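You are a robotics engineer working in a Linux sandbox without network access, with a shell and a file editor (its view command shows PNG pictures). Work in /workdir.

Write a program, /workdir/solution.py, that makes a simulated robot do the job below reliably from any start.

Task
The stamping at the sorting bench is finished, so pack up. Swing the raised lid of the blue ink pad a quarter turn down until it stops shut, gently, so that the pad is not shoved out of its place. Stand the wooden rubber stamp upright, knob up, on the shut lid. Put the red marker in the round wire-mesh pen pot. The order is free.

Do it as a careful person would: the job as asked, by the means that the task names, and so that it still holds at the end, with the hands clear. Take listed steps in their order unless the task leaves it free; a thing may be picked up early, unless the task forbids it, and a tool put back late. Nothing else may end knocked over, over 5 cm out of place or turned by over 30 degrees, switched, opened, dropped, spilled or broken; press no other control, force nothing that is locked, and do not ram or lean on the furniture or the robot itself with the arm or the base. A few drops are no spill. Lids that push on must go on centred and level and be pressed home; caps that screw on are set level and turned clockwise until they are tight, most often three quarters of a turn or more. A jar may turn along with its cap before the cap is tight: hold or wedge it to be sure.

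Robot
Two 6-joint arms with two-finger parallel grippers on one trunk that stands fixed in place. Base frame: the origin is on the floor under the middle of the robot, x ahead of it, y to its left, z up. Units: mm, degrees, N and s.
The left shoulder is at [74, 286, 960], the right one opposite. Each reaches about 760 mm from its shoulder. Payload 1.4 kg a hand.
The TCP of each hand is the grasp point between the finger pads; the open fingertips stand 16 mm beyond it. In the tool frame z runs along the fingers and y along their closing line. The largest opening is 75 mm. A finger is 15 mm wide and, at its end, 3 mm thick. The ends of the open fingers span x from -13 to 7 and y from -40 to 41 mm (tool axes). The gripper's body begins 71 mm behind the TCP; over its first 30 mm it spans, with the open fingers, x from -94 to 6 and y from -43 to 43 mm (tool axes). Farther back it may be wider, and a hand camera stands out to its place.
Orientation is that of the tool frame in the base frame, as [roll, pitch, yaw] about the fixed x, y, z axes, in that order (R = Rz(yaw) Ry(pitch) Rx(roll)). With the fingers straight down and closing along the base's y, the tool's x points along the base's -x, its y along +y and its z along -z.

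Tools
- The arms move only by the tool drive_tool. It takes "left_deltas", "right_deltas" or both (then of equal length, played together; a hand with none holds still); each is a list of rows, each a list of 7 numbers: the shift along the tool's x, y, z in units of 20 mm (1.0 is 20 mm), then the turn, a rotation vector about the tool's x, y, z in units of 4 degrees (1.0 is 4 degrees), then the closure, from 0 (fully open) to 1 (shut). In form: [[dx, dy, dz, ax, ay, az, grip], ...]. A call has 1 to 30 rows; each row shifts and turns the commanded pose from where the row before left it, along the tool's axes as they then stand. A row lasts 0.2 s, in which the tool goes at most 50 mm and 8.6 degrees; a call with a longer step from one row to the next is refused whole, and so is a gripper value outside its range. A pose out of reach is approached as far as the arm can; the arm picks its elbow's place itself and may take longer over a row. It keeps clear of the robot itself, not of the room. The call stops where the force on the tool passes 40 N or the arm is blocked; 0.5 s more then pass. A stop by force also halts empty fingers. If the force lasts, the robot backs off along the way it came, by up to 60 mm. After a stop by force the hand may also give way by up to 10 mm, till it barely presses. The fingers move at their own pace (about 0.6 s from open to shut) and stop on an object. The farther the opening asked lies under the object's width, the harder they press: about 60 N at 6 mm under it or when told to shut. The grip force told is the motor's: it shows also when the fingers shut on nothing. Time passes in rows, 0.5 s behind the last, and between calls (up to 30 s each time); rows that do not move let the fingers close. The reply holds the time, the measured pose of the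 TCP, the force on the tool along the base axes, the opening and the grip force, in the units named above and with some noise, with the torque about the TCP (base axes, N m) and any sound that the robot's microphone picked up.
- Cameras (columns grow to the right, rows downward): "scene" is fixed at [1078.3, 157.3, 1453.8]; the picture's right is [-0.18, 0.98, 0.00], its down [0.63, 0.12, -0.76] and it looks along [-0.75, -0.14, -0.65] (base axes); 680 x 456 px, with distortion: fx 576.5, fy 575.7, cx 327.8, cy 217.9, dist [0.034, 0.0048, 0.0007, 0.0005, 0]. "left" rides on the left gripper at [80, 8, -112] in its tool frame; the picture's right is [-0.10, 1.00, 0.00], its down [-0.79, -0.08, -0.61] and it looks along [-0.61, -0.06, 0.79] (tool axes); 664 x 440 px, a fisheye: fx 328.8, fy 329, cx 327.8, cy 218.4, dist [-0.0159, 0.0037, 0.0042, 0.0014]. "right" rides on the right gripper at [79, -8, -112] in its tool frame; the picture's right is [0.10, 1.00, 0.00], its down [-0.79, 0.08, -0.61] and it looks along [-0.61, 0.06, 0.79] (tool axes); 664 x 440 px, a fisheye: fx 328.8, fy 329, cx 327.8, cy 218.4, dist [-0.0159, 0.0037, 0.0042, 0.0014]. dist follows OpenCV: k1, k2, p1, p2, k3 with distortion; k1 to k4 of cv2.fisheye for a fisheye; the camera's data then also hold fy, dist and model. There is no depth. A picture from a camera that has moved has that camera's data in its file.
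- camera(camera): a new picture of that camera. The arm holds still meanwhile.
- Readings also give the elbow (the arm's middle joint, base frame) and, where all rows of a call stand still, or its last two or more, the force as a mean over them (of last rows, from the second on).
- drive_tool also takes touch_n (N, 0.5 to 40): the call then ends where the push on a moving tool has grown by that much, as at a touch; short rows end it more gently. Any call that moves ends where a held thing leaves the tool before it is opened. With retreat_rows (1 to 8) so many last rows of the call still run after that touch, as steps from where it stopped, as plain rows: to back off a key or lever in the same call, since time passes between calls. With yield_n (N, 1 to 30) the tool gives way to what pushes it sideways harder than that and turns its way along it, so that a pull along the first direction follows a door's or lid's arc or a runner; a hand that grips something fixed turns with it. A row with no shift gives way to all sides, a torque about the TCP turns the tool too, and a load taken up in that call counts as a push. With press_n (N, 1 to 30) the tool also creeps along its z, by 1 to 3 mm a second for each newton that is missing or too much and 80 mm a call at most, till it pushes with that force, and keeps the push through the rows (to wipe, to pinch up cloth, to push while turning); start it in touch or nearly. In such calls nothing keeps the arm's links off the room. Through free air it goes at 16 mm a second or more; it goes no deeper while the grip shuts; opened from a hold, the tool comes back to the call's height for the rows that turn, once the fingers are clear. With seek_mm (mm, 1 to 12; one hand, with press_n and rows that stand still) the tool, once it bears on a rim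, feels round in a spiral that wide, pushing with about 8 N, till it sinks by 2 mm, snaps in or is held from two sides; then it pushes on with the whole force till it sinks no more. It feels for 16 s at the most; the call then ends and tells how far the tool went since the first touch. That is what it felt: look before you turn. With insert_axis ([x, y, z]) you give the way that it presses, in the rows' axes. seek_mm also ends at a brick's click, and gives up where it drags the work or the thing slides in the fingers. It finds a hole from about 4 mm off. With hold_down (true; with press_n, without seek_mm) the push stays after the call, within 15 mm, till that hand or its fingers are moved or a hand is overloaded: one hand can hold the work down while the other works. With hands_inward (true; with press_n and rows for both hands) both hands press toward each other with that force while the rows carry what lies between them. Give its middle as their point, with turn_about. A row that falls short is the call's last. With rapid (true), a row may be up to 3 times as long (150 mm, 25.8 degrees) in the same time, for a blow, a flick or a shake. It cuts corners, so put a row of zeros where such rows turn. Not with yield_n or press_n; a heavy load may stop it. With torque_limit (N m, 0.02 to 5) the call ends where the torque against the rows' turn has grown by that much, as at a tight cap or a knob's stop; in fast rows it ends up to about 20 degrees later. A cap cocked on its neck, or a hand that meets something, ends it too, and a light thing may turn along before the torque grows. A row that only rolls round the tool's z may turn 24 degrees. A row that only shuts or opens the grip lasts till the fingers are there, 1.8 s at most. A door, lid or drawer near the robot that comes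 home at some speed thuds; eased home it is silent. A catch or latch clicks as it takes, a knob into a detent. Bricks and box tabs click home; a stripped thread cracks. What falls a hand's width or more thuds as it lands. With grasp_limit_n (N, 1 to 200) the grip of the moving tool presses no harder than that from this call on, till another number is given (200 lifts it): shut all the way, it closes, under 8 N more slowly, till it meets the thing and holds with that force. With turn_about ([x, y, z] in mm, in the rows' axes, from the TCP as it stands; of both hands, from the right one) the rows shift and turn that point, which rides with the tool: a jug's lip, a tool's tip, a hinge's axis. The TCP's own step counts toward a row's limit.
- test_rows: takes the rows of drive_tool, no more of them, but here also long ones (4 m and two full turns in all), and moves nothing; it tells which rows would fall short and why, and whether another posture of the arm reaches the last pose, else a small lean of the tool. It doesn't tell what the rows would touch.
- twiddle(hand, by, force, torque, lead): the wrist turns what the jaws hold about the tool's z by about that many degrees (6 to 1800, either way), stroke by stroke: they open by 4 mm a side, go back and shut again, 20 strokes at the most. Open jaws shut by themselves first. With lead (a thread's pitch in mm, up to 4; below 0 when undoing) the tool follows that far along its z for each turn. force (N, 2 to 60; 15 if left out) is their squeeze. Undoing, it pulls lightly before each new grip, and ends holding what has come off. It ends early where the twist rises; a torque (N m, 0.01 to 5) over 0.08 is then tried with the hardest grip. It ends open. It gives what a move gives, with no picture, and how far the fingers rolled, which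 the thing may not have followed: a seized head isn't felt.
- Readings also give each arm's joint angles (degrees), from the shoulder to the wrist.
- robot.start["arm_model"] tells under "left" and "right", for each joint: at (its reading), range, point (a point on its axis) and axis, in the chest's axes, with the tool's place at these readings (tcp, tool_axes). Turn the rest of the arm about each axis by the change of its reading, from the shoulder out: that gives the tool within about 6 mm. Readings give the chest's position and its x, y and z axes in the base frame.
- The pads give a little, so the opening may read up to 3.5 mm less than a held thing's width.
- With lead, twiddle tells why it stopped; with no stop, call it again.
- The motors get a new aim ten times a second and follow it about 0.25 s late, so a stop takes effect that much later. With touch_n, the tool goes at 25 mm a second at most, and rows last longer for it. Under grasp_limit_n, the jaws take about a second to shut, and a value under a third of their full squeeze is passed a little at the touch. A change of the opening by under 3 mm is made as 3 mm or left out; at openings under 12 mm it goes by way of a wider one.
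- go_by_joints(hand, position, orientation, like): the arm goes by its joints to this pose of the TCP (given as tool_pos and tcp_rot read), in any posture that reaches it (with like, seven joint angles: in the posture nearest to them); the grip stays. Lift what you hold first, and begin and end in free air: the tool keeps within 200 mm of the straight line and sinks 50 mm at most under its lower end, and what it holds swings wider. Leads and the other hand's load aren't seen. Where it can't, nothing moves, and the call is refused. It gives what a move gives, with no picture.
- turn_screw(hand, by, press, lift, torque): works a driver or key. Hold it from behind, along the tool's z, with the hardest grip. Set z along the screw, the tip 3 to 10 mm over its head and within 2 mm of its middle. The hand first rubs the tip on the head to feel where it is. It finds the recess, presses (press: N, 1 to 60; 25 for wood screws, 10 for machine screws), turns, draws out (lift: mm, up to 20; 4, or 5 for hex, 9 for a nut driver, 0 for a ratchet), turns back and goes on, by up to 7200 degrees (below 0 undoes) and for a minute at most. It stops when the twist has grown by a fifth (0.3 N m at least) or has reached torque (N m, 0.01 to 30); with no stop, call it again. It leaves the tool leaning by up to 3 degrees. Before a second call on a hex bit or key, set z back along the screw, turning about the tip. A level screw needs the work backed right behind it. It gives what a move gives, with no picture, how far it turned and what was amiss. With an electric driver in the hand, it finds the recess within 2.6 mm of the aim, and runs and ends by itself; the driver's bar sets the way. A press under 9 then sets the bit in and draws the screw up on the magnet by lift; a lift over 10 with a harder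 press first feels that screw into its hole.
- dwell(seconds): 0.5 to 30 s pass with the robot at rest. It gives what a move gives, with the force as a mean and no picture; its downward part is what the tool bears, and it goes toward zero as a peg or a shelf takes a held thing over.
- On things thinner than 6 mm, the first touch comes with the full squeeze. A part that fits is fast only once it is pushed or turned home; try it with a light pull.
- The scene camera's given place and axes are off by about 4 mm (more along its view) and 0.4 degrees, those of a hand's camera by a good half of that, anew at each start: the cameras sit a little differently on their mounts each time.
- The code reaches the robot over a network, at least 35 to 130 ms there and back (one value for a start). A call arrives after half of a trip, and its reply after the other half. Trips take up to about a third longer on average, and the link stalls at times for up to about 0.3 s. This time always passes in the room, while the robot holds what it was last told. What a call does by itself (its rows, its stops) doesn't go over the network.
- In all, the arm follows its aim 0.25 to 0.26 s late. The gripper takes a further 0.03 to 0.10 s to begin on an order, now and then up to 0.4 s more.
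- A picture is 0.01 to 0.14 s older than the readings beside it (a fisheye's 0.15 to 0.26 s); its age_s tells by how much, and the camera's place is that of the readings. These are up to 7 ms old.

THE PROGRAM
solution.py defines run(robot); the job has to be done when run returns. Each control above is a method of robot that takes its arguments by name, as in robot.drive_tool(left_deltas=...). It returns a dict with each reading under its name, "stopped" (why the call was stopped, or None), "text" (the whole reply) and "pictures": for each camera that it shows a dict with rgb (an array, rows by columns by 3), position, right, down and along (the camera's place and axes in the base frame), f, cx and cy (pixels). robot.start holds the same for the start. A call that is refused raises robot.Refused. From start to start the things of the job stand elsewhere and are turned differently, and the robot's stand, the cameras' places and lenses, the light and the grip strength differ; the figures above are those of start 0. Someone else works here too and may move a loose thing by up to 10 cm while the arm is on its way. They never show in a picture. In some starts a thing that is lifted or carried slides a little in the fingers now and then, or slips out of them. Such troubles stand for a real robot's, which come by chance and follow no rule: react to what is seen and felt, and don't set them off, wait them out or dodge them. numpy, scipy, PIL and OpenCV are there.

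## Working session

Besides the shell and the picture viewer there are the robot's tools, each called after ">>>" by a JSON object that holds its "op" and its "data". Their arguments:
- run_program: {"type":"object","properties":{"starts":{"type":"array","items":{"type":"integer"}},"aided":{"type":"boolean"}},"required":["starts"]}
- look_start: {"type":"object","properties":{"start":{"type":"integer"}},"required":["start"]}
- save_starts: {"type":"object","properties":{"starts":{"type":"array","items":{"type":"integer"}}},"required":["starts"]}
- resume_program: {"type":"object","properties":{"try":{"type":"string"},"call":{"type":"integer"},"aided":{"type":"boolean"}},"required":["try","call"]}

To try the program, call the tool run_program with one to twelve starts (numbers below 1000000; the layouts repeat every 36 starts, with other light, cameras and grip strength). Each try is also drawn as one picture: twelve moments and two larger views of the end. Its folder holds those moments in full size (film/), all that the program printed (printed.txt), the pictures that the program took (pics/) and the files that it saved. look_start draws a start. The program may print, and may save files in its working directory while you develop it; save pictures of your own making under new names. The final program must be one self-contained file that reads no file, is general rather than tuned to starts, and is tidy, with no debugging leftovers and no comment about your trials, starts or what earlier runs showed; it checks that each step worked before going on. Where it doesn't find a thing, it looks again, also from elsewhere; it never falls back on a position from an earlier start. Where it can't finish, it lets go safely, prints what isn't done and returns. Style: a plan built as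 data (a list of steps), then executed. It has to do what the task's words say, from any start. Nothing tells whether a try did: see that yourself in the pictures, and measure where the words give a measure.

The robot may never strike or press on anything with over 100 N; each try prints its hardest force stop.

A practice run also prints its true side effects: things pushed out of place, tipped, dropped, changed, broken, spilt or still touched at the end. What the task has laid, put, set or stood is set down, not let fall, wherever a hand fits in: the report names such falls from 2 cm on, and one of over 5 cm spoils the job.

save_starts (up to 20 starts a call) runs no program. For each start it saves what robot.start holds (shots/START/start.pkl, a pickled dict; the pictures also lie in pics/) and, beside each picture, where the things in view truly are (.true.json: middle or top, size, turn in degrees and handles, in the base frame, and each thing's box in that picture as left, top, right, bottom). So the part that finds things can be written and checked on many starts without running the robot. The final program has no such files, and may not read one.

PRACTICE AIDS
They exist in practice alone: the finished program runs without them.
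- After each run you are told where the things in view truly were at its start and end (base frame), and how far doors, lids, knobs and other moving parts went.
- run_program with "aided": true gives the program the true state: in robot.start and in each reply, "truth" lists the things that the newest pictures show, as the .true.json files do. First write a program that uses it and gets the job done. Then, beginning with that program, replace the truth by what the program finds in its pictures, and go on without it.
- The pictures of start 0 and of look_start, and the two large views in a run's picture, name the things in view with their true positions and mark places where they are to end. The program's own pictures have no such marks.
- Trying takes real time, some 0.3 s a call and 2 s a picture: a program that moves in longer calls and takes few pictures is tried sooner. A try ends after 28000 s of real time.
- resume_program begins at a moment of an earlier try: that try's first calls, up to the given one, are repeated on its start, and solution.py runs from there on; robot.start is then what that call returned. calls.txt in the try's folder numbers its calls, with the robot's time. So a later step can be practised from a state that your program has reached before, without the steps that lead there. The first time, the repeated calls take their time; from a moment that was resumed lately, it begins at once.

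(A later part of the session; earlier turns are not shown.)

```bash
cd /workdir; cat src/e_plan.py
```

```text
# ---------------------------------------------------------------- planning

BENCH, BARRED = "bench", 1000.0
CLUTTER_HEIGHT = 70.0
PUSH_RADIUS, PUSH_START = 52.0, OPEN_PAD.lid_angle + 42
LIFT_START, LIFT_END = 190.0, 45.0
GOAL, ENTRY = 0, 1


class Things(dict):
    """The last sighting of each thing, by name."""

    def __missing__(self, name):
        raise Setback(f"the {name} was not found")


def grid(*values):
    return [column.ravel() for column in np.meshgrid(*(np.asarray(v, float) for v in values), indexing="ij")]


def separation(poses, other):
    """Millimetres plus degrees."""
    return np.linalg.norm(poses.at - other.at, axis=-1) + np.linalg.norm(turn_vector(poses.axes @ other.axes.T), axis=-1)


def heading_of(direction):
    return np.degrees(np.arctan2(direction[1], direction[0]))


def tip_depth(axes):
    """How far the fingertips reach below the TCP."""
    return -(axes[..., 2, :] @ FINGERTIP.T).min(-1)


def cheapest(plans, what):
    """The first item of each plan is its cost."""
    plan = min(plans, key=lambda plan: plan[0], default=[np.inf])
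    if plan[0] >= BARRED:
        raise Setback(f"there is no free way to {what}")
    return plan[1:]


class Planner:
    """Rates an arm's poses by how near they come to its joints' ends and to the things around."""

    def __init__(self, arm, things):
        self.arm, self.things = arm, things
        corners = [thing.place + (thing.shape.span + 40) * turn(Z, range(0, 360, 45)) @ X for thing in things.values()]
        self.work_area = ConvexHull(np.vstack([*corners, X + 450 * Y, X - 450 * Y, 250 * X])[:, :2]).equations

    def clearance(self, balls, but=()):
        points = balls[..., :3]
        gaps = [solid.distance(points) for solid in TRUNK]
        if BENCH not in but:
            gaps.append(points[..., 2] - BENCH_Z)
        for name, thing in self.things.items():
            if name not in but:
                gaps += [solid.distance(thing.pose.inner(points)) for solid in thing.shape.solids]
        return (np.min(gaps, axis=0) - balls[..., 3]).min(-1)

    def trespass(self, balls):
        """How deep balls dip into the clutter that may stand beyond the things of the job."""
        outside = (balls[..., :2] @ self.work_area[:, :2].T + self.work_area[:, 2]).max(-1)
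        return np.maximum(np.minimum(outside, BENCH_Z + CLUTTER_HEIGHT - balls[..., 2]) + balls[..., 3], 0).max(-1)

    def strain(self, poses, opening, touching=(), load=None):
        """A cost for each pose, BARRED or more where it won't do. Only fingertips and load may near what is named."""
        angles, slack = self.arm.linkage.inverse(self.arm.as_read(poses))
        cost, able = np.full(slack.shape, np.inf), slack > -1
        if not able.any():
            return cost
        hand, links = self.arm.linkage.balls(angles[able], opening)
        held = (load.shape.name,) if load else ()
        gaps = [self.clearance(hand[:, :2 * TIP_BALLS], (*touching, *held)), self.clearance(hand[:, 2 * TIP_BALLS:], held),
                self.clearance(links[:, 4:], held),
                np.linalg.norm(links[..., :3] - hand[:, -1:, :3], axis=-1).min(-1) - links[0, 0, 3] - hand[0, -1, 3]]
        if load:
            gaps.append(self.clearance(carried(poses[able], load.balls), (*touching, *held)))
        gaps, slack = np.array(gaps), slack[able]
        cost[able] = np.square(np.maximum(28 - gaps, 0) / 12).sum(0) + np.square(np.maximum(16 - slack, 0) / 7)
        cost[able] += np.square(self.trespass(hand) / 15) + BARRED * ((gaps.min(0) < 1) | (slack < 1.5))
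        return cost

    def route(self, end, opening):
        """A fine path to a pose: straight or by the joints, as low as is safe."""
        start, linkage, shares = self.arm.pose, self.arm.linkage, np.linspace(0, 1, 25)
        options = []
        for lift, by_joints in product((0, 25, 50, 80, 120, 170), (False, True)):
            level = min(start.at[2], end.at[2]) + lift
            a, b = (pose.shifted(max(level - pose.at[2], 0) * Z) for pose in (start, end))
            ends = linkage.inverse(Pose.stack([a, b]))[0]
            across = linkage.forward(ends[0] + np.outer(shares, ends[1] - ends[0]))[0] if by_joints else a.toward(b, shares)
            legs = [start.toward(a, shares[:-1:4]), across, b.toward(end, shares[4::4])]
            path = Pose(np.vstack([leg.at for leg in legs]), np.vstack([leg.axes for leg in legs]))
            costs = self.strain(path, opening, (), self.arm.load)
            gone, left = (separation(path, pose) for pose in (start, end))
            excess = costs - np.maximum(min(costs[0], 2 * BARRED) * (gone < 90), min(costs[-1], 2 * BARRED) * (left < 12))
            if abs(np.diff(linkage.inverse(path)[0], axis=0)).max() < 25:
                options.append((2 * excess.max() + lift / 30 + 0.4 * by_joints, path))
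        return cheapest(options, f"move the {self.arm.side} hand")[0]

    def vantage(self, near, thing):
        """The cost and the pose, close to the one given and with its axes, from which the hand sees a thing best."""
        x, y, z = grid(np.arange(-140, 141, 20), np.arange(-140, 141, 20), np.arange(0, 121, 20))
        opening = self.arm.width if self.arm.load else OPEN
        poses, lens = near.shifted(np.column_stack([x, y, z])), self.arm.lens(opening, self.arm.load)
        lens.blind = cv2.dilate(lens.blind.astype(np.uint8), np.ones((31, 31))) > 0
        outline = thing.shape.template(thing.pose.inner((near @ lens.camera).at), 12).points
        points = poses.inverse().outer(thing.pose.outer(outline))
        sight = lens.camera.inner(points.mean(1))
        cost = 8 * (1 - lens.sees(points).mean(1)) + (np.hypot(x, y) + z) / 100 + 3 * (1 - unit(sight)[:, 2])
        cost += np.maximum(185 - np.linalg.norm(sight, axis=1), 0) / 25 + np.linalg.norm(poses.at - self.arm.pose.at, axis=1) / 500
        best = np.argsort(cost)[:400]
        cost = cost[best] + self.strain(poses[best], opening, (), self.arm.load)
        return cost.min(), poses[best[cost.argmin()]]

    def push(self):
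        """The cost and the tool's axes of the best way to swing the lid shut."""
        pad = self.things[Pad.name]
        swing, pitch, roll = grid(range(-60, 61, 20), range(0, 51, 10), range(-90, 91, 30))
        axes = hand_axes(heading_of(pad.place - self.arm.base) + swing, pitch, roll)
        path = push_path(pad.pose, axes, np.linspace(PUSH_START, 0, 6))
        lying = Planner(self.arm, {**self.things, Pad.name: pad._replace(shape=SHUT_PAD)})
        cost = lying.strain(path, 0, (Pad.name, BENCH)).max(1) + self.strain(path[:, 0], 0, (Pad.name,))
        cost += self.strain(path[:, 0].shifted(50 * Z), 0)
        flanks = np.array([[7, 0, -36], [-34, 0, -36], [0, 12, -36], [0, -12, -36]]) @ np.swapaxes(axes, 1, 2)
        overhang = np.max(flanks @ -pad.pose.axes[:, 1] / np.maximum(flanks[..., 2], 1), axis=1)
        cost += 1.5 * np.square(np.maximum(overhang, 0)) + np.square(pitch / 45) + np.square(swing / 120) + np.square(roll / 120)
        return cost.min(), axes[cost.argmin()]

    def lift(self):
        """The cost and the tool's axes of the best way to raise a flat lid: on one open finger, sloped like a ramp."""
        pad = self.things[Pad.name]
        heading, pitch, slope = grid([-20, 0, 20, 160, 180, 200], range(-30, 41, 10), [14, 22, 30])
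        axes = pad.pose.axes @ turn(X, -slope) @ hand_axes(heading, pitch)
        lying = Planner(self.arm, {**self.things, Pad.name: pad._replace(shape=SHUT_PAD)})
        path = lift_path(pad.pose, axes, np.linspace(LIFT_START, LIFT_END, 6))
        cost = lying.strain(path, OPEN, (Pad.name, BENCH)).max(1) + self.strain(path[:, 0].shifted(50 * Z), OPEN)
        cost += np.square(pitch / 30) + np.square((slope - 25) / 10) + 8 * np.square(np.sin(np.radians(heading)))
        return cost.min(), axes[cost.argmin()]

    def set_down(self, errand, load):
        """The cost and the number of the best of an errand's goals for a load."""
        goals, entries, cost = errand.goals(self.things)
        hands = goals @ load.pose.inverse()
        cost = cost + self.strain(entries @ load.pose.inverse(), errand.free, (errand.target,), load)
        able = cost < BARRED
        if able.any():
            cost[able] += self.strain(hands[able], errand.free, (errand.target, BENCH), load)
            cost[able] += self.strain(hands[able].backed(45), errand.free, (errand.name,)) / 2
            cost[able] += np.linalg.norm(turn_vector(goals.axes[able] @ load.origin.pose.axes.T), axis=1) / 120
        return cost.min(), cost.argmin()

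    def carry(self, errand):
        """The cost of the best way to run an errand, and the number of its grasp."""
        thing = self.things[errand.name]
        grasps, cost = errand.grasps(thing.pose)
        cost = cost + self.strain(grasps, errand.wide, (errand.name, BENCH))
        cost += self.strain(grasps.shifted(45 * Z), errand.wide, (errand.name,))
        best = np.inf, 0
        for i in np.argsort(cost)[:120]:
            if cost[i] >= min(best[0] - 1, BARRED):
                break
            held = grasps[i].inverse() @ thing.pose
            best = min(best, (cost[i] + self.set_down(errand, Load(thing, held, held))[0], i))
        return best


def push_path(pad, axes, angles):
    """Tool poses that take the shut fingertips round the hinge, for each choice of axes and each angle over the pad."""
    angles = np.radians(angles)[:, None]
    tips = pad.outer([0, Pad.HALF_WIDTH, Pad.TOP] + PUSH_RADIUS * (np.sin(angles) * Z - np.cos(angles) * Y))
    at = tips - (axes @ [0, 0, 16.0] * [1, 1, 0] - np.multiply.outer(tip_depth(axes), Z))[..., None, :]
    return Pose(at, axes[..., None, :, :])


def lift_path(pad, axes, angles):
    """Tool poses that take the lower open fingertip along the bench to a flat lid's rim, and up round the hinge."""
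    radius = np.interp(angles, [90, 135, 186, LIFT_START], [55, 64, 67, 82])[:, None]
    tips = [0, Pad.HALF_WIDTH, Pad.HINGE_Z] + radius * (np.sin(np.radians(angles))[:, None] * Z - np.cos(np.radians(angles))[:, None] * Y)
    tips[:, 2] = np.maximum(tips[:, 2], 0)
    finger = -np.sign(axes[..., 2:, 1]) * OPEN / 2 * axes[..., 1]
    at = pad.outer(tips) - (finger + axes @ [0, 0, 16.0] * [1, 1, 0] - np.multiply.outer(tip_depth(axes), Z))[..., None, :]
    return Pose(at, axes[..., None, :, :])


# The choices for taking a thing: tool poses and a cost for each.

def stamp_grasps(stamp):
    """Round the knob, a little deep; no deeper than the bench lets the fingertips go."""
    heading, pitch = grid(range(0, 360, 15), range(-30, 61, 10))
    axes, knob = hand_axes(heading, pitch), stamp.outer(Stamp.KNOB)
    at = knob + 4 * axes[:, :, 2] + 7 * axes[:, :, 0]
    at[:, 2] = np.maximum(at[:, 2], BENCH_Z + 1 + tip_depth(axes))
    return Pose(at, axes), np.square(pitch / 45) + (pitch < 0) + 20 * np.square(axes[:, :, 1] @ stamp.axes[:, 2])


def marker_grasps(marker):
    """Across the barrel near either end, with the fingertips on the bench."""
    along, pitch, flip = grid([24, 34, 44, 78, 112], np.arange(-40, 41, 5), [0, 180])
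    axes = hand_axes(heading_of(marker.axes[:, 2]) + flip, pitch)
    at = marker.outer(np.outer(along, Z)) - 11 * axes[:, :, 2]
    at[:, 2] = BENCH_Z + tip_depth(axes)
    return Pose(at, axes), np.square(pitch / 45) + np.minimum(abs(along - 34) / 30, 1)


# The choices for setting it down: its poses there, those from which it is lowered, and a cost for each.

def on_lid(things):
    """The stamp upright in the middle of the lid, best with its block along the pad."""
    yaw = np.arange(0, 360, 15.0)
    goals = things[Pad.name].pose @ Pose(Pad.TOP * Z, turn(Z, yaw))
    return goals, goals.shifted(25 * Z), 3 * np.square(np.sin(np.radians(yaw)))


def in_pot(things):
    """The marker on the pot's floor, either end down and near upright; it enters by the middle of the rim."""
    lean, bearing, spin, flip = grid([0, 9, 18], range(0, 360, 45), range(0, 360, 15), [0, 1])
    lean, bearing, spin, flip = (column[(lean > 0) | (bearing == 0)] for column in (lean, bearing, spin, flip))
    pot, axes = things[Pot.name].pose.at, turn(Z, bearing) @ turn(Y, lean) @ turn(Z, spin)
    ends = Pose(np.outer(flip, Z) * Marker.LENGTH, turn(X, 180 * flip))
    feet = pot + 4 * Z - axes[:, :, 2] * [1, 1, 0] * Pot.HEIGHT / 2
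    return Pose(feet, axes) @ ends, Pose(pot + (Pot.HEIGHT + 24) * Z, axes) @ ends, np.square(lean / 14)


def on_bench(things, origin, near):
    """A thing as it lay but shifted and turned, on the bench between the other things, best near a given place."""
    places = [origin.place] + [thing.place for name, thing in things.items() if name != origin.shape.name]
    spots = np.array([origin.place] + [(a + b + c) / 3 for a, b, c in combinations_with_replacement(places, 3)]) * [1, 1, 0]
    spot, yaw = grid(range(len(spots)), range(0, 360, 45))
    spots = spots[spot.astype(int)]
    goals = Pose(spots, turn(Z, yaw)) @ origin.pose.shifted(-origin.place * [1, 1, 0])
    return goals, goals.shifted(35 * Z), np.hypot(*(spots - near)[:, :2].T) / 50


# How a thing is taken and where it goes: the openings to take it and to let it go, its width in the grip,
# and the ways it may lie once it has been handled.
Errand = namedtuple("Errand", "name grasps target goals wide free width forms")
MARKER_TO_POT = Errand(Marker.name, marker_grasps, Pot.name, in_pot, 44.0, 36.0, (8.0, 19.0), [MARKER])
STAMP_TO_LID = Errand(Stamp.name, stamp_grasps, Pad.name, on_lid, 66.0, 56.0, (24.0, 37.0), [STAMP, STAMP_ON_SIDE, STAMP_ON_END])
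ERRANDS = {errand.name: errand for errand in (MARKER_TO_POT, STAMP_TO_LID)}
```

```bash
cd /workdir; cat src/f_job.py
```

```text
# ---------------------------------------------------------------- the job

class Job:
    def __init__(self, robot):
        self.robot, self.things, self.missed = robot, Things(), {}
        self.forms = {shape.name: [shape] for shape in (OPEN_PAD, POT, MARKER, STAMP)}
        self.arms = [Arm(robot, side) for side in ("left", "right")]

    # ---- moving about

    def planner(self, arm=None):
        return Planner(arm or self.arm, self.things)

    def travel(self, target, opening=OPEN):
        arm = self.arm
        opening, speed = (arm.opening, 22) if arm.load else (opening, 35)
        arm.follow(arm.as_read(self.planner().route(target, max(opening, arm.width))), speed, opening)

    def park(self):
        for arm in sorted(self.arms, key=lambda arm: arm is not self.arm):
            if np.linalg.norm(arm.pose.at - arm.home.at) > 45:
                self.arm = arm
                self.travel(arm.home)

    def take_turn(self, arm):
        """Only one arm at a time is over the bench."""
        if any(np.linalg.norm(other.pose.at - other.home.at) > 45 for other in self.arms if other is not arm):
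            self.park()
        self.arm = arm

    def withdraw(self):
        """Straight up, until hand and load are clear of everything."""
        arm = self.arm
        poses = arm.pose.shifted(np.outer(range(0, 161, 20), Z))
        costs = self.planner().strain(poses, arm.width if arm.load else OPEN, (), arm.load)
        rise = np.argmin(np.maximum(costs + BARRED * (poses.at[:, 2] < BENCH_Z + 120), 4))
        if rise:
            arm.line(poses[rise].shifted(12 * Z), 12)

    def face(self, name, near):
        """Go to where, close to a pose, the hand's camera sees a thing well."""
        self.travel(*cheapest([self.planner().vantage(near, self.things[name])], f"see the {name}"))

    def overlook(self, thing, height, swing=0):
        """Take either empty hand to where it looks down on a thing."""
        plans = []
        for arm, pitch in product(self.arms, (0, 20, 40)):
            near = Pose([*thing.place[:2], BENCH_Z + height], hand_axes(heading_of(thing.place - arm.base) + swing, pitch))
            cost, pose = self.planner(arm).vantage(near, thing)
            plans.append((cost + pitch / 30 + 3 * (arm is not self.arm), arm, pose))
        arm, pose = cheapest(plans, f"see the {thing.shape.name}")
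        self.take_turn(arm)
        self.travel(pose)

    # ---- looking

    def view(self, arm=None):
        """A picture from the scene camera or a hand's. The hand's also shows how its load sits."""
        camera = arm.side if arm else "scene"
        picture = self.robot.camera(camera=camera)["pictures"][camera]
        view = View(picture)
        if arm:
            arm.reading = view.camera @ arm.camera.inverse()
            view.mount(arm)
            view.blind = arm.lens(arm.width).blind
            if arm.load:
                arm.load = arm.load._replace(pose=view.find_held(arm.load.shape, arm.pose, arm.load.grasped))
                view.blind = arm.lens(arm.width, arm.load).blind
        for other in self.arms:
            if other is not arm:
                view.hide_balls(other.balls())
        return view

    def glance(self):
        """Note what the scene camera sees to have been moved."""
        view = self.view()
        for name, old in self.things.items():
            new = view.find_again(old, [old.shape])
            if new and np.linalg.norm(new.place - old.place) > 45:
                self.things[name] = new

    def locate(self, *names):
        """Find the things whose places are not known: by the scene camera where it is sure, else by a search."""
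        lost = [name for name in names if name not in self.things]
        if not lost:
            return self.glance()
        self.park()
        view = self.view()
        guesses = {name: view.find_any(self.forms[name], 400 * X, 750) for name in lost}
        for name, found in guesses.items():
            if found and found[0].score > 1.2 and not (name in self.missed and found[0].matches(self.missed[name], 40)):
                self.things[name] = found[0]
        for name in lost:
            if name not in self.things:
                self.search(name, guesses[name])

    def search(self, name, guesses):
        """Look from above at the likely places, until two pictures from different sides agree on the thing."""
        places = [*guesses[:1], *filter(None, [self.missed.get(name)]), *self.things.values(), *guesses[1:4]]
        for swing in (0, 35, -35) * 3:
            if not places:
                break
            near = places.pop(0)
            if self.do([(Job.overlook, near, 190, swing)]):
                for found in self.view(self.arm).find_any(self.forms[name], near.place, 260)[:1]:
                    if found.score > 1 and any(found.matches(guess, 35) for guess in guesses):
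                        self.things[name] = found
                        return
                    if found.score > 1:
                        guesses, places = [found, *guesses], [found, *places]

    def look(self, name, view=None):
        """Find a thing anew with the working hand's camera, and learn from it how the hand is held."""
        old, view = self.things[name], view or self.view(self.arm)
        new = view.find_again(old, self.forms[name])
        if new is None or new.score < 0.65:
            self.lose(name)
        self.things[name] = new
        if new.shape is not old.shape:
            raise Setback(f"the {name} is not as it was thought to be")
        self.arm.learn(new)
        view.mount(self.arm)
        return view

    def confirm(self, name):
        """A further look from where the hand is. The thing may be hidden or hard to make out from there."""
        view, old = self.view(self.arm), self.things[name]
        new, in_sight = view.find_again(old, [old.shape]), view.share_seen(old.shape, old.pose) > 0.55
        if new and not new.matches(old):
            self.things[name] = new
            raise Setback(f"the {name} has been moved")
        if in_sight and not new:
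            self.lose(name)
        if in_sight and new.score > 0.9:
            self.things[name] = new
            self.arm.learn(new)

    def lose(self, name):
        self.missed[name] = self.things.pop(name)
        raise Setback(f"the {name} is not where it was")

    # ---- handling

    def lift_lid(self):
        """A lid that lies flat open is taken by its rim with the rubber of one finger, and led up and over."""
        if self.things[Pad.name].shape is not FLAT_PAD:
            return
        axes, arm = cheapest([(*self.planner(arm).lift(), arm) for arm in self.arms], "reach the flat lid")
        self.take_turn(arm)

        def at(angle):
            return lift_path(self.things[Pad.name].pose, axes, [angle])[0]

        self.face(Pad.name, at(LIFT_START).shifted(110 * Z))
        self.look(Pad.name)
        axes, = cheapest([self.planner().lift()], "reach the flat lid")
        self.travel(at(LIFT_START).shifted(60 * Z))
        self.confirm(Pad.name)
        arm.settle(at(LIFT_START).shifted(25 * Z), 3)
        height = arm.lower(at(LIFT_START), 12)
        if not -12 < height < 12:
            raise Setback("the fingertip did not find the bench beside the lid")
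        arm.sag += height
        for angle in (188.5, 187, 186, *range(182, 130, -4)):
            arm.line(at(angle), 5)
            _tell(self, 'hand') if angle % 8 == 2 else None
        arm.follow(arm.aim_for(lift_path(self.things[Pad.name].pose, axes, np.linspace(134, LIFT_END, 18))), 5)
        self.things[Pad.name] = self.things[Pad.name]._replace(shape=SHUT_PAD)
        arm.line(arm.pose.shifted(50 * Z))

    def shut_lid(self):
        """Draw the shut fingertips slowly over the hinge from behind the lid, then feel that it lies on the pad."""
        if self.things[Pad.name].shape is SHUT_PAD:
            return
        axes, arm = cheapest([(*self.planner(arm).push(), arm) for arm in self.arms], "reach the lid")
        self.take_turn(arm)

        def arc():
            return push_path(self.things[Pad.name].pose, axes, np.linspace(PUSH_START, 12, 24))

        self.face(Pad.name, arc()[0].shifted(90 * Z))
        self.look(Pad.name)
        axes, = cheapest([self.planner().push()], "reach the lid")
        self.face(Pad.name, arc()[0].shifted(55 * Z))
        self.confirm(Pad.name)
        self.travel(arc()[0].shifted(50 * Z), 0.0)
        self.confirm(Pad.name)
        arm.settle(arc()[0], 3)
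        self.confirm(Pad.name)
        self.forms[Pad.name] = [SHUT_PAD, OPEN_PAD]
        arm.follow(arm.aim_for(arc()), 5)
        pad = self.things[Pad.name] = self.things[Pad.name]._replace(shape=SHUT_PAD)
        arm.lower(push_path(pad.pose, axes, [0])[0], 12)
        arm.line(arm.pose.shifted(60 * Z))

    def bring_near(self, errand):
        """Where neither hand can take a thing straight to its goal, first lay it somewhere better."""
        def least_cost(things):
            return min(Planner(arm, things).carry(errand)[0] for arm in self.arms)

        if least_cost(self.things) < BARRED:
            return
        origin = self.things[errand.name]
        goals, entries, cost = on_bench(self.things, origin, self.things[errand.target].place)
        cost += [least_cost(Things({**self.things, errand.name: origin._replace(pose=goal)})) for goal in goals]
        relay = errand._replace(target=BENCH, goals=lambda things: (goals, entries, cost))
        self.pick(relay)
        self.set_down(relay)
        self.locate(errand.name)

    def pick(self, errand):
        name = errand.name
        choice, arm = cheapest([(*self.planner(arm).carry(errand), arm) for arm in self.arms], f"take the {name}")
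        self.take_turn(arm)

        def grasp():
            return errand.grasps(self.things[name].pose)[0][choice]

        self.face(name, grasp().shifted(100 * Z))
        self.look(name)
        choice, = cheapest([self.planner().carry(errand)], f"take the {name}")
        self.travel(grasp().shifted(50 * Z), errand.wide)
        self.confirm(name)
        arm.settle(grasp().shifted(27 * Z), 3)
        self.confirm(name)
        if grasp().at[2] - tip_depth(grasp().axes) > BENCH_Z + 5:
            arm.settle(grasp().shifted(14 * Z), 2)
            arm.settle(grasp(), 2)
        elif not -12 < arm.lower(grasp(), 12) < 12:
            raise Setback(f"the fingertips did not find the bench beside the {name}")
        held = grasp().inverse() @ self.things[name].pose
        self.confirm(name)
        arm.grip(0.0, 6)
        origin = self.missed[name] = self.things.pop(name)
        self.forms[name] = errand.forms
        if not errand.width[0] < arm.width < errand.width[1]:
            arm.grip(errand.wide, 4)
            raise Setback(f"the grip on the {name} is {arm.width} mm wide")
        arm.load = Load(origin, held, held)
        arm.line(arm.pose.shifted(60 * Z), 10)

    def set_down(self, errand):
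        arm, what = self.arm, f"set the {errand.name} down"

        def hand(stage):
            return errand.goals(self.things)[stage][choice] @ arm.load.pose.inverse()

        self.glance()
        choice, = cheapest([self.planner().set_down(errand, arm.load)], what)
        if errand.target != BENCH:
            self.face(errand.target, hand(ENTRY))
            self.look(errand.target)
            choice, = cheapest([self.planner().set_down(errand, arm.load)], what)
        self.travel(hand(ENTRY))
        if errand.target != BENCH:
            self.confirm(errand.target)
        arm.settle(hand(ENTRY), 4)
        if not -18 < arm.lower(hand(GOAL), 18) < 18:
            raise Setback(f"the {errand.name} did not come to rest at the right height")
        if errand.target != BENCH:
            self.confirm(errand.target)
        self.let_go(errand.free)

    def let_go(self, opening):
        arm = self.arm
        arm.load = None
        arm.grip(arm.width + 3, 2)
        arm.grip(opening, 5)
        arm.line(arm.pose.backed(50), 10)
        arm.line(arm.pose.shifted(50 * Z), 20)

    def put_back(self):
        """Free the hand: set its load down on the bench, best where it lay."""
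        if self.arm.load:
            origin = self.arm.load.origin
            goals = on_bench(self.things, origin, origin.place)
            self.set_down(ERRANDS[origin.shape.name]._replace(target=BENCH, goals=lambda things: goals))

    def put_down_here(self):
        """The last resort to free the hand: straight down until something bears the load."""
        arm = self.arm
        if arm.load:
            try:
                arm.lower(arm.pose.shifted((BENCH_Z - arm.pose.at[2]) * Z), 0)
            finally:
                self.let_go(arm.width + 25)

    # ---- checking

    def check_lid(self):
        """From above, the lid's bright top shows where the felt was. Once shut, it stays so."""
        self.locate(Pad.name)
        self.overlook(self.things[Pad.name], 130)
        view = self.view(self.arm)
        shut = view.find_again(self.things[Pad.name]._replace(shape=SHUT_PAD), [SHUT_PAD])
        if shut and shut.score > 1.1:
            self.things[Pad.name], self.forms[Pad.name] = shut, [SHUT_PAD]
        else:
            self.look(Pad.name, view)
            raise Setback("the lid is not seen to be shut")

    def require_shut_lid(self):
        if self.things[Pad.name].shape is not SHUT_PAD:
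            raise Setback("the lid is not shut")

    def check_marker(self):
        """Its red barrel shows in the pot's mouth, and it is not lying beside the pot."""
        for swing in (0, 40, -40) * (Marker.name not in self.things):
            self.things[Pot.name], self.forms[Pot.name] = self.things[Pot.name]._replace(shape=FULL_POT), [FULL_POT]
            self.overlook(self.things[Pot.name], 225, swing)
            view, pot = self.look(Pot.name), self.things[Pot.name]
            if any(lying.score > 1 for lying in view.find(MARKER, pot.place, 190)):
                break
            if view.area(RED, pot.pose.outer(ring(Pot.RADIUS, Pot.HEIGHT, 10)[0])) > 100:
                return
        self.things[Pot.name], self.forms[Pot.name] = self.things[Pot.name]._replace(shape=POT), [POT]
        raise Setback("the marker is not in the pot")

    def check_stamp(self):
        """It stands upright, well inside the lid's edges."""
        for swing in (0, 40) * (Stamp.name not in self.things):
            pad = self.things[Pad.name]
            self.overlook(Sighting(STAMP_ON_LID, pad.pose @ STAMP_ON_LID.rest), 160, swing)
            view = self.view(self.arm)
            for stamp in view.find_any([STAMP_ON_LID, *STAMP_TO_LID.forms[1:]], pad.place, 130)[:1]:
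                if stamp.shape is STAMP_ON_LID and stamp.score > 1:
                    view.hide_balls(carried(stamp.pose, Stamp.balls))
                    pad = view.find_again(pad, [SHUT_PAD])
                    if pad and np.all(abs(pad.pose.inner(stamp.pose.at)[:2]) < [32, 22]):
                        self.things[Stamp.name], self.things[Pad.name] = stamp, pad
                        return
        raise Setback("the stamp is not standing on the lid")

    # ---- running a list of actions

    def do(self, actions):
        """Whether all actions went through."""
        try:
            for action, *arguments in actions:
                action(self, *arguments)
        except (Setback, self.robot.Refused) as setback:
            print(f"setback: {setback}")
            return False
        return True

    def attempt(self, actions):
        """The same, but after a setback the hand is left empty and clear."""
        if self.do(actions):
            return True
        any(self.do(recovery) for recovery in RECOVERIES)
        return False


# ---------------------------------------------------------------- the plan

Step = namedtuple("Step", "title actions checks")
TRIES = 6
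PLAN = [
    Step("shut the lid of the ink pad",
         actions=[(Job.locate, Pad.name, Pot.name, Marker.name, Stamp.name),
                  (Job.shut_lid,)],
         checks=[(Job.check_lid,)]),
    Step("put the marker in the pen pot",
         actions=[(Job.locate, Pot.name, Marker.name),
                  (Job.bring_near, MARKER_TO_POT),
                  (Job.pick, MARKER_TO_POT),
                  (Job.set_down, MARKER_TO_POT)],
         checks=[(Job.check_marker,)]),
    Step("stand the stamp on the shut lid",
         actions=[(Job.locate, Pad.name, Stamp.name),
                  (Job.require_shut_lid,),
                  (Job.bring_near, STAMP_TO_LID),
                  (Job.pick, STAMP_TO_LID),
                  (Job.set_down, STAMP_TO_LID)],
         checks=[(Job.check_stamp,)]),
]
RECOVERIES = 3 * [[(Job.withdraw,), (Job.put_back,)]] + [[(Job.put_down_here,)]]


def run(robot):
    job, undone = Job(robot), []
    for step in PLAN:
        for _ in range(TRIES):
            job.attempt(step.actions)
            if job.attempt(step.checks):
                break
        else:
            undone.append(step.title)
    any(job.attempt([(Job.park,)]) for _ in range(3))
    print(f"Not done: {'; '.join(undone)}." if undone else "All done.")
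```

```bash
cd /workdir; cat devlog.py; echo ------; cat exp4.py; echo ------; cat exp5.py; echo -----; cat show.py; echo -----; cat hist.py; echo ----; cat data.py; cat ed.py; ls runs
```

```text
# ======== development only
import pickle, time, traceback, sys
LOG = dict(views=[], moves=[], notes=[])
def _pp(p): return (np.array(p.at), np.array(p.axes))
def _sn(shape): return [k for k in 'OPEN_PAD FLAT_PAD SHUT_PAD MARKER POT FULL_POT STAMP STAMP_ON_LID STAMP_ON_SIDE STAMP_ON_END'.split() if globals()[k] is shape][0]
def _where(): return [f.name for f in traceback.extract_stack() if f.name in Job.__dict__ or f.name in ('lower', 'settle', 'grip')]
def _sg(s): return s and (_sn(s.shape), _pp(s.pose), s.score, s.tilt, s.sag)
class _Spy:
    def __init__(s, robot):
        s.robot, s.start, s.Refused, s.n, s.t = robot, robot.start, robot.Refused, 0, 0
        if 'left' not in s.start['pictures']: s.start = dict(s.start, pictures={c: s.camera(camera=c)['pictures'][c] for c in ('left', 'right')})
    def camera(s, **k):
        s.n += 1; r = s.robot.camera(**k); s.last = r; s.t = r.get('t', s.t); return r
    def drive_tool(s, **k):
        s.n += 1; r = s.robot.drive_tool(**k); s.t = r['t']
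        side = 'left' if 'left_deltas' in k else 'right'
        a = [x for x in JOB.arms if x.side == side][0]; aim = a.aim
        for row in k[side + '_deltas']: aim = aim @ Pose(np.array(row[:3]) * 20, Rotation.from_rotvec(np.array(row[3:6]) * 4, degrees=True).as_matrix())
        LOG['moves'].append(dict(n=s.n, t=r['t'], side=side, aim=_pp(aim), rows=len(k[side + '_deltas']), pos=r[side + '_tool_pos'], rot=r[side + '_tcp_rot'], F=r[side + '_contact_force'],
            w=r[side + '_gripper_width'], g=r[side + '_grasp_force'], q=r[side + '_joint angles'], stopped=r['stopped'], where=_where(),
            extra={k: v for k, v in r.items() if not k.startswith(('left_', 'right_', 'right joints', 'left joints', 'chest')) and k not in ('text', 't', 'stopped', 'truth', 'pictures')}))
        return r
    def __getattr__(s, n): return getattr(s.robot, n)
_init = Job.__init__
def _i(self, robot):
    global JOB; JOB = self; _init(self, robot)
Job.__init__ = _i
_view = Job.view
def _v(self, arm=None):
    v = _view(self, arm)
    p = dict(v.picture); p['rgb'] = cv2.imencode('.png', np.asarray(p['rgb'], np.uint8))[1]
    v.entry = dict(n=self.robot.n, t=self.robot.t, cam=arm.side if arm else 'scene', picture=p, tcp=v.tcp, camera=_pp(v.camera), likeliest=v.likeliest, blind=np.packbits(v.blind), truth=self.robot.last.get('truth'), finds=[], notes=[],
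        arms={a.side: dict(reading=_pp(a.reading), pose=_pp(a.pose), tilt=a.tilt, sag=a.sag, width=a.width, angles=a.angles, load=a.load and (_sn(a.load.shape), _pp(a.load.pose), _pp(a.load.grasped))) for a in self.arms},
        things={n: _sg(s) for n, s in self.things.items()}, where=_where())
    LOG['views'].append(v.entry); return v
Job.view = _v
def _wrap(name):
    f = getattr(View, name)
    def w(self, *a):
        r = f(self, *a)
        if hasattr(self, 'entry'):
            if name == 'area': self.entry['notes'].append(f'area {r:.0f}')
            else:
                old = a[0] if name == 'find_again' else None
                self.entry['finds'].append(dict(kind=name, old=_sg(old), new=_sg(r[0] if name == 'find_any' and r else r or None), camera=_pp(self.camera), tcp=self.tcp, share=old and self.share_seen(old.shape, old.pose), offset=old and r and r.offset(old), all=self._all)); 
        self._all = []
        return r
    setattr(View, name, w)
for _n in ('find_again', 'find_any', 'area'): _wrap(_n)
_find = View.find
def _f(self, *a):
    r = _find(self, *a); self._all = getattr(self, '_all', []) + [_sg(x) for x in r]; return r
View.find = _f
_print = print
def print(*a):
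    LOG['notes'].append((JOB.robot.n, JOB.robot.t, ' '.join(map(str, a)))); _print(f'#{JOB.robot.n} t{JOB.robot.t:.0f}', *a)
_run = run
def run(robot):
    try: _run(_Spy(robot))
    except Exception: traceback.print_exc(file=sys.stdout)
    finally: pickle.dump(LOG, open('log.pkl', 'wb'))
------

# experiment harness: resumes with the true places as first beliefs
def _truth_things(job):
    r = job.robot.camera(camera='scene'); T = {t['name']: t for t in r['truth']}
    def P(n): return Pose([*T[n]['centre'][:2], 720.], turn(Z, T[n]['yaw']))
    a = T['ink pad lid']['now']
    job.things[Pad.name] = Sighting(FLAT_PAD if a > 130 else OPEN_PAD if a > 30 else SHUT_PAD, P(Pad.name)); job.forms[Pad.name] = [job.things[Pad.name].shape]
    job.things[Stamp.name] = Sighting(STAMP, P(Stamp.name)); job.things[Pot.name] = Sighting(POT, P(Pot.name))
    R = turn(Z, T[Marker.name]['yaw'] + 90); job.things[Marker.name] = Sighting(MARKER, Pose(P(Marker.name).at + R @ X * 7.75, R) @ MARKER.rest)
def _tell(job, cam='scene'):
    job.view(None if cam == 'scene' else job.arm); T = {t['name']: t for t in job.robot.last['truth']}
    print('truth', [(T[n]['centre'], T[n].get('now', T[n].get('yaw'))) for n in ('ink pad', 'ink pad lid') if n in T])
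def _exp(robot):
    job = Job(robot); _truth_things(job)
    job.lift_lid(); _tell(job)
_run = _exp
------

def _exp(robot):
    job = Job(robot); _truth_things(job); self = job
    axes, arm = cheapest([(*self.planner(arm).lift(), arm) for arm in self.arms], "reach the flat lid")
    self.take_turn(arm)
    def at(angle): return lift_path(self.things[Pad.name].pose, axes, [angle])[0]
    self.face(Pad.name, at(LIFT_START).shifted(110 * Z)); self.look(Pad.name)
    self.travel(at(LIFT_START).shifted(60 * Z)); self.confirm(Pad.name)
    arm.settle(at(LIFT_START).shifted(25 * Z), 3)
    arm.sag += arm.lower(at(LIFT_START), 12)
    arm.line(arm.pose.shifted(8 * Z), 5)
    w = 75
    for k in range(3):
        w -= 4; arm.grip(w); _tell(self, 'hand')
    inward = -self.things[Pad.name].pose.axes[:, 1]
    for k in range(4):
        aims = Pose.stack([arm.aim.shifted((i + 1) * (2.5 * Z + 0.3 * k * inward)) for i in range(4)])
        arm.drive(aims, [w - 3.1 * (i + 1) * (k < 2) for i in range(4)]); w = arm.opening; _tell(self, 'hand')
_run = _exp
-----
"""show.py RUN:START moves [from to] | views [n,...] [scale] | finds"""
from dev import *
import glob, lib
def load(run):
    return pickle.load(open('/workdir/runs/%03d_start%s'%(int(run.split(':')[0]),run.split(':')[1])+'/log.pkl','rb'))
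def pic(e):
    p=dict(e['picture']); p['rgb']=cv2.imdecode(p['rgb'],1); return p
def blind(e,p): return np.unpackbits(e['blind'])[:p['rgb'].shape[0]*p['rgb'].shape[1]].reshape(p['rgb'].shape[:2]).astype(bool)
def mkview(e,mask=True):
    p=pic(e); v=View(p)
    if 'camera' in e: v.camera=Pose(*e['camera']); v.likeliest=e['likeliest']
    v.tcp=e['tcp']
    if mask: v.blind=blind(e,p)
    return v
def sg(x): return x and Sighting(getattr(lib,x[0]),Pose(*x[1]),*x[2:])
def seen_pose(tcp,s):
    """pose in the frame of the view's (uncorrected) camera"""
    if tcp is None: return s.pose
    return Pose(tcp+s.tilt.T@(s.pose.at+s.sag*Z-tcp),s.tilt.T@s.pose.axes)
def render(e,gain=1.3,marks=True):
    p=pic(e); im=np.clip(p['rgb'][:,:,::-1]*gain,0,255).astype(np.uint8).copy()
    if not marks: return im
    cs,_=cv2.findContours(blind(e,p).astype(np.uint8),cv2.RETR_LIST,cv2.CHAIN_APPROX_NONE); cv2.drawContours(im,cs,-1,(255,0,255),1)
    def dots(v,sh,pose,col):
        t=sh.template(pose.inner(v.camera.at),3.5)
        for a,b in zip(*v.project(pose.outer(t.points))): cv2.circle(im,(int(round(a)),int(round(b))),1,col,-1)
    for f in e['finds']:
        v=Lens(p,Pose(*f['camera']))
        if f['new']: s=sg(f['new']); dots(v,s.shape,seen_pose(f['tcp'],s),(0,255,0))
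        elif f['old']: s=sg(f['old']); dots(v,s.shape,s.pose,(0,0,255))
    for side,a in e['arms'].items():
        if a['load']: dots(Lens(p,Pose(*e['camera'])),getattr(lib,a['load'][0]),Pose(*a['pose'])@Pose(*a['load'][1]),(0,255,255))
    return im
def tr(e): return {t['name']:t for t in e['truth'] or []} if not isinstance(e['truth'],dict) else e['truth']
np.set_printoptions(legacy="1.25")
if __name__=='__main__':
    L=load(sys.argv[1])
    if sys.argv[2]=='moves':
        lo,hi=(map(int,sys.argv[3:5]) if len(sys.argv)>3 else (0,9999))
        for m in L['moves']:
            if lo<=m['n']<=hi:
                R=Rotation.from_euler('xyz',m['rot'],degrees=True).as_matrix()
                print(m['n'],m['t'],m['side'][0],m['rows'],'/'.join(m['where'][-3:]),m['pos'],'lag',(m['pos']-m['aim'][0]).round(1).tolist(),f"{np.linalg.norm(turn_vector(R@m['aim'][1].T)):.1f}",'F',np.round(m['F']).astype(int).tolist(),'w',m['w'],m['stopped'] or '',m['extra'] or '')
    elif sys.argv[2]=='finds':
        lo,hi=(map(int,sys.argv[3:5]) if len(sys.argv)>3 else (0,9999))
        for e in L['views']:
            if lo<=e['n']<=hi:
                for f in e['finds']:
                    best={}
                    for x in f['all']: best[x[0]]=max(best.get(x[0],-9),x[2])
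                    s=sg(f['new'])
                    print(e['n'],e['cam'],'/'.join(e['where'][-2:]),f['kind'][5:],f['old'] and f['old'][0],'share',f['share'] and round(f['share'],2),'->',s and (f['new'][0],s.place.round().astype(int).tolist(),round(s.score,2),'tilt',round(np.linalg.norm(turn_vector(s.tilt)),1),'sag',round(s.sag,1)),'off',f['offset'] and round(f['offset']),{k:round(v,2) for k,v in best.items()},e['notes'] or '')
    else:
        ns=eval(sys.argv[3]) if len(sys.argv)>3 and sys.argv[3] else None
        E=[e for e in L['views'] if ns is None or e['n'] in ns]
        sc=float(sys.argv[4]) if len(sys.argv)>4 else (0.5 if len(E)>9 else 0.75 if len(E)>4 else 1)
        sheet([render(e,marks=sys.argv[2]=='views') for e in E],'v/s.png',cols=4 if sc<=0.5 else 3 if sc<1 else 2,scale=sc,labels=[f"{e['n']} {e['cam']} {e['where'][-1]}" for e in E]); print([e['n'] for e in E])
-----
from show import *
L=load(sys.argv[1]); lo,hi=map(int,sys.argv[2:4]); names=sys.argv[4].split(',')
for e in L['views']:
    if lo<=e['n']<=hi:
        T=tr(e); print(e['n'],round(e['t'],1),e['cam'],e['where'][-1],[(t['centre'],t.get('yaw',t.get('now')),t.get('tilt','')) for n in names for k,t in T.items() if k.endswith(n)])
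----
from show import *
def entries(pattern=('009*','01*','02*','03*')):
    for d in sorted(sum((glob.glob('/workdir/runs/'+p) for p in pattern),[])):
        try: L=pickle.load(open(d+'/log.pkl','rb'))
        except FileNotFoundError: continue
        for e in L['views']:
            if e['truth']: yield d.split('/')[-1].replace('_start',':').lstrip('0'),e
def shots():
    for i in range(36):
        p=dict(pickle.load(open(f'/workdir/shots/{i}/start.pkl','rb'))['pictures']['scene']); b=Lens(p,camera_pose(p)).blind
        p['rgb']=cv2.imencode('.png',np.asarray(p['rgb'],np.uint8))[1]
        T=truth(i); T.setdefault('ink pad lid',{'now':85})
        yield f's:{i}',dict(n=0,cam='scene',picture=p,tcp=None,blind=np.packbits(b),truth=T,where=['shot'])
def state(T,name):
    """true (shape,pose) if at rest in a known form"""
    if name not in T: return None
    t=T[name]
    if name=='ink pad':
        if 'ink pad lid' not in T: return None
        a=T['ink pad lid']['now']; sh=OPEN_PAD if 65<a<100 else SHUT_PAD if a<3 else FLAT_PAD if a>170 else None
        return sh and (sh,true_pose(T,sh))
    if name=='rubber stamp':
        z=t['foot_top_z'][0]
        if t['tilt']<3 and abs(z-720)<2: return STAMP,true_pose(T,STAMP)
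        if t['tilt']<3 and abs(z-735)<2: return STAMP_ON_LID,true_pose(T,STAMP)@STAMP_ON_LID.rest
        return None
    if name=='red marker': return (MARKER,true_pose(T,MARKER)) if t['tilt']>85 and t['centre'][2]<730 else None
    return POT,true_pose(T,POT)
def sub(p,*pairs):
    p='/workdir/src/'+p; s=open(p).read()
    for a,b in pairs:
        if isinstance(a,tuple): i=s.index(a[0]); a=s[i:s.index(a[1],i)]
        assert s.count(a)==1,(a,s.count(a)); s=s.replace(a,b)
    open(p,'w').write(s)
003_start0
004_start0
005_start0
005_start5
005_start9
006_start0
006_start9
007_start0
007_start7
007_start9
008_start18
008_start23
008_start7
008_start9
009_start1
009_start2
009_start3
009_start4
009_start5
009_start6
009_start7
009_start8
010_start10
010_start11
010_start12
010_start13
011_start10
011_start13
011_start14
011_start15
011_start16
011_start17
011_start19
011_start20
011_start21
011_start22
011_start24
011_start32
012_start19
013_start19
014_start19
015_start19
```

```bash
cd /workdir; export OMP_NUM_THREADS=1 OPENBLAS_NUM_THREADS=1; cat runs/011_start20/printed.txt | head -20; python show.py 11:20 finds 60 200 | cut -c1-260 | head -40; echo; cat runs/011_start32/printed.txt | head; python show.py 11:32 finds 60 140 | cut -c1-260 | head -30
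```

```text
#83 t132 setback: the marker is not in the pot
#101 t182 setback: the red marker was not found
#103 t189 setback: the marker is not in the pot
#121 t238 setback: the red marker was not found
#123 t244 setback: the marker is not in the pot
#141 t292 setback: the red marker was not found
#143 t299 setback: the marker is not in the pot
#161 t347 setback: the red marker was not found
#163 t353 setback: the marker is not in the pot
#181 t401 setback: the red marker was not found
#183 t408 setback: the marker is not in the pot
#224 t472 Not done: put the marker in the pen pot.
76 right set_down/confirm again POT share 0.21 -> ('POT', [449, -40, 722], 1.06, 'tilt', 1.8, 'sag', -0.0) off 5 {'POT': 1.06} 
83 right check_marker/look again FULL_POT share 1.0 -> ('FULL_POT', [452, -43, 722], 2.42, 'tilt', 1.5, 'sag', 0.1) off 8 {'FULL_POT': 2.42} 
85 scene do/locate any None share None -> ('MARKER', [454, 59, 727], 0.88, 'tilt', 0.0, 'sag', 0.0) off None {'MARKER': 0.88} 
87 right locate/search any None share None -> ('MARKER', [481, -18, 727], 0.79, 'tilt', 1.0, 'sag', 5.1) off None {'MARKER': 0.79} 
89 right locate/search any None share None -> ('MARKER', [552, -549, 727], 0.06, 'tilt', 2.4, 'sag', 0.5) off None {'MARKER': 0.06} 
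91 right locate/search any None share None -> ('MARKER', [515, -534, 727], 0.09, 'tilt', 1.7, 'sag', -1.2) off None {'MARKER': 0.09} 
93 right locate/search any None share None -> ('MARKER', [479, -15, 727], 0.95, 'tilt', 3.0, 'sag', 1.8) off None {'MARKER': 0.95} 
95 right locate/search any None share None -> None off None {} 
97 right locate/search any None share None -> ('MARKER', [541, -818, 727], 0.76, 'tilt', 2.1, 'sag', -2.2) off None {'MARKER': 0.76} 
99 right locate/search any None share None -> ('MARKER', [465, -496, 727], 0.16, 'tilt', 2.1, 'sag', -1.1) off None {'MARKER': 0.16} 
101 right locate/search any None share None -> ('MARKER', [376, -546, 727], 0.29, 'tilt', 1.3, 'sag', -0.0) off None {'MARKER': 0.29} 
103 right check_marker/look again FULL_POT share 1.0 -> ('FULL_POT', [451, -41, 722], 2.34, 'tilt', 0.3, 'sag', 0.9) off 1 {'FULL_POT': 2.34} 
105 scene do/locate any None share None -> ('MARKER', [454, 60, 727], 0.9, 'tilt', 0.0, 'sag', 0.0) off None {'MARKER': 0.9} 
107 right locate/search any None share None -> ('MARKER', [486, -19, 727], 0.87, 'tilt', 0.6, 'sag', 3.7) off None {'MARKER': 0.87} 
109 right locate/search any None share None -> ('MARKER', [523, -559, 727], 0.03, 'tilt', 0.3, 'sag', 0.5) off None {'MARKER': 0.03} 
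111 right locate/search any None share None -> ('MARKER', [514, -534, 727], 0.13, 'tilt', 1.4, 'sag', -0.6) off None {'MARKER': 0.13} 
113 right locate/search any None share None -> ('MARKER', [478, -14, 727], 0.98, 'tilt', 2.5, 'sag', 4.0) off None {'MARKER': 0.98} 
115 right locate/search any None share None -> None off None {} 
117 right locate/search any None share None -> ('MARKER', [544, -802, 727], 0.67, 'tilt', 1.1, 'sag', -0.1) off None {'MARKER': 0.67} 
119 right locate/search any None share None -> ('MARKER', [440, -440, 727], 0.04, 'tilt', 0.6, 'sag', 1.1) off None {'MARKER': 0.04} 
121 right locate/search any None share None -> ('MARKER', [420, -551, 727], 0.23, 'tilt', 0.7, 'sag', 1.6) off None {'MARKER': 0.23} 
123 right check_marker/look again FULL_POT share 1.0 -> ('FULL_POT', [451, -43, 722], 2.33, 'tilt', 0.2, 'sag', 0.9) off 1 {'FULL_POT': 2.33} 
125 scene do/locate any None share None -> ('MARKER', [454, 59, 727], 0.88, 'tilt', 0.0, 'sag', 0.0) off None {'MARKER': 0.88} 
127 right locate/search any None share None -> ('MARKER', [485, -14, 727], 0.84, 'tilt', 0.6, 'sag', 1.7) off None {'MARKER': 0.84} 
129 right locate/search any None share None -> ('MARKER', [522, -559, 727], 0.04, 'tilt', 0.7, 'sag', -0.3) off None {'MARKER': 0.04} 
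131 right locate/search any None share None -> ('MARKER', [502, -531, 727], 0.11, 'tilt', 0.9, 'sag', 0.4) off None {'MARKER': 0.11} 
133 right locate/search any None share None -> ('MARKER', [479, -17, 727], 0.94, 'tilt', 2.4, 'sag', 3.3) off None {'MARKER': 0.94} 
135 right locate/search any None share None -> None off None {} 
137 right locate/search any None share None -> ('MARKER', [542, -794, 727], 0.61, 'tilt', 0.9, 'sag', -0.6) off None {'MARKER': 0.61} 
139 right locate/search any None share None -> ('MARKER', [491, -447, 727], 0.16, 'tilt', 2.4, 'sag', -1.8) off None {'MARKER': 0.16} 
141 right locate/search any None share None -> ('MARKER', [373, -545, 727], 0.27, 'tilt', 1.0, 'sag', -0.2) off None {'MARKER': 0.27} 
143 right check_marker/look again FULL_POT share 1.0 -> ('FULL_POT', [450, -42, 722], 2.12, 'tilt', 0.1, 'sag', -0.2) off 1 {'FULL_POT': 2.12} 
145 scene do/locate any None share None -> ('MARKER', [454, 60, 727], 0.88, 'tilt', 0.0, 'sag', 0.0) off None {'MARKER': 0.88} 
147 right locate/search any None share None -> ('MARKER', [486, -11, 727], 0.72, 'tilt', 1.4, 'sag', 3.3) off None {'MARKER': 0.72} 
149 right locate/search any None share None -> ('MARKER', [521, -557, 727], 0.05, 'tilt', 0.5, 'sag', 0.7) off None {'MARKER': 0.05} 
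151 right locate/search any None share None -> ('MARKER', [508, -540, 727], 0.06, 'tilt', 1.7, 'sag', -0.1) off None {'MARKER': 0.06} 
153 right locate/search any None share None -> ('MARKER', [478, -16, 727], 0.94, 'tilt', 2.0, 'sag', 3.9) off None {'MARKER': 0.94} 
155 right locate/search any None share None -> None off None {} 
157 right locate/search any None share None -> ('MARKER', [545, -813, 727], 0.64, 'tilt', 2.1, 'sag', -1.8) off None {'MARKER': 0.64} 
159 right locate/search any None share None -> ('MARKER', [445, -474, 727], 0.16, 'tilt', 0.8, 'sag', 0.7) off None {'MARKER': 0.16} 

#93 t174 setback: the marker is not in the pot
#97 t185 setback: the red marker is not where it was
#100 t189 setback: the marker is not in the pot
#118 t230 setback: the red marker was not found
#159 t298 All done.
62 left set_down/confirm again POT share 0.12 -> ('POT', [495, 219, 722], 0.42, 'tilt', 3.4, 'sag', 1.5) off 9 {'POT': 0.42} 
86 left set_down/confirm again POT share 0.23 -> ('POT', [498, 210, 722], 1.09, 'tilt', 2.2, 'sag', -0.2) off 13 {'POT': 1.09} 
93 left check_marker/look again FULL_POT share 1.0 -> ('FULL_POT', [485, 211, 722], 2.15, 'tilt', 2.0, 'sag', -0.9) off 5 {'FULL_POT': 2.15} 
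95 scene do/locate any None share None -> ('MARKER', [402, 222, 727], 1.45, 'tilt', 0.0, 'sag', 0.0) off None {'MARKER': 1.45} 
97 left pick/look again MARKER share 1.0 -> None off None {'MARKER': -0.33} 
100 left check_marker/look again FULL_POT share 1.0 -> ('FULL_POT', [485, 210, 722], 2.07, 'tilt', 0.2, 'sag', 0.6) off 0 {'FULL_POT': 2.07} 
102 scene do/locate any None share None -> ('MARKER', [402, 223, 727], 1.43, 'tilt', 0.0, 'sag', 0.1) off None {'MARKER': 1.43} 
104 left locate/search any None share None -> ('MARKER', [537, 199, 727], 0.83, 'tilt', 3.8, 'sag', 2.3) off None {'MARKER': 0.83} 
106 left locate/search any None share None -> ('MARKER', [508, 210, 727], 0.97, 'tilt', 8.5, 'sag', 7.3) off None {'MARKER': 0.97} 
108 left locate/search any None share None -> ('MARKER', [512, 185, 727], 0.45, 'tilt', 1.1, 'sag', 2.8) off None {'MARKER': 0.45} 
110 left locate/search any None share None -> ('MARKER', [747, -19, 727], 0.12, 'tilt', 1.2, 'sag', 1.6) off None {'MARKER': 0.12} 
112 left locate/search any None share None -> ('MARKER', [161, -230, 727], -0.0, 'tilt', 0.2, 'sag', 0.8) off None {'MARKER': -0.0} 
114 left locate/search any None share None -> ('MARKER', [521, 200, 727], 0.71, 'tilt', 1.4, 'sag', 3.2) off None {'MARKER': 0.71} 
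116 left locate/search any None share None -> ('MARKER', [795, -45, 727], 0.05, 'tilt', 2.9, 'sag', 1.2) off None {'MARKER': 0.05} 
118 left locate/search any None share None -> ('MARKER', [800, -13, 727], -0.09, 'tilt', 3.8, 'sag', 0.5) off None {'MARKER': -0.09} 
120 left check_marker/look again FULL_POT share 1.0 -> ('FULL_POT', [485, 212, 722], 2.06, 'tilt', 0.4, 'sag', -0.5) off 2 {'FULL_POT': 2.06} ['area 727']
121 scene locate/glance again FULL_POT share 1.0 -> ('FULL_POT', [485, 211, 722], 2.24, 'tilt', 0.1, 'sag', 0.1) off 1 {'FULL_POT': 2.24} 
121 scene locate/glance again SHUT_PAD share 1.0 -> ('SHUT_PAD', [559, -95, 728], 1.02, 'tilt', 0.1, 'sag', 0.0) off 11 {'SHUT_PAD': 1.02} 
121 scene locate/glance again STAMP share 1.0 -> ('STAMP', [314, -326, 740], 1.08, 'tilt', 0.0, 'sag', -0.0) off 13 {'STAMP': 1.08} 
124 right pick/look again STAMP share 1.0 -> ('STAMP', [330, -317, 740], 2.57, 'tilt', 1.6, 'sag', -0.1) off 11 {'STAMP': 2.57} 
126 right pick/confirm again STAMP share 1.0 -> ('STAMP', [331, -316, 740], 3.12, 'tilt', 0.8, 'sag', 1.4) off 3 {'STAMP': 3.12} 
128 right pick/confirm again STAMP share 1.0 -> ('STAMP', [329, -317, 740], 2.9, 'tilt', 0.6, 'sag', -1.7) off 2 {'STAMP': 2.9} 
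132 right pick/confirm again STAMP share 1.0 -> ('STAMP', [330, -318, 740], 2.49, 'tilt', 0.7, 'sag', 0.5) off 1 {'STAMP': 2.49} 
135 scene set_down/glance again FULL_POT share 1.0 -> ('FULL_POT', [484, 211, 722], 2.09, 'tilt', 0.1, 'sag', 0.1) off 2 {'FULL_POT': 2.09} 
135 scene set_down/glance again SHUT_PAD share 1.0 -> ('SHUT_PAD', [560, -94, 728], 1.02, 'tilt', 0.0, 'sag', 0.0) off 10 {'SHUT_PAD': 1.02} 
137 right set_down/look again SHUT_PAD share 1.0 -> ('SHUT_PAD', [568, -88, 728], 1.45, 'tilt', 1.3, 'sag', 0.2) off 2 {'SHUT_PAD': 1.45} 
139 right set_down/confirm again SHUT_PAD share 0.59 -> ('SHUT_PAD', [570, -86, 728], 1.13, 'tilt', 1.1, 'sag', 0.2) off 3 {'SHUT_PAD': 1.13} 
```

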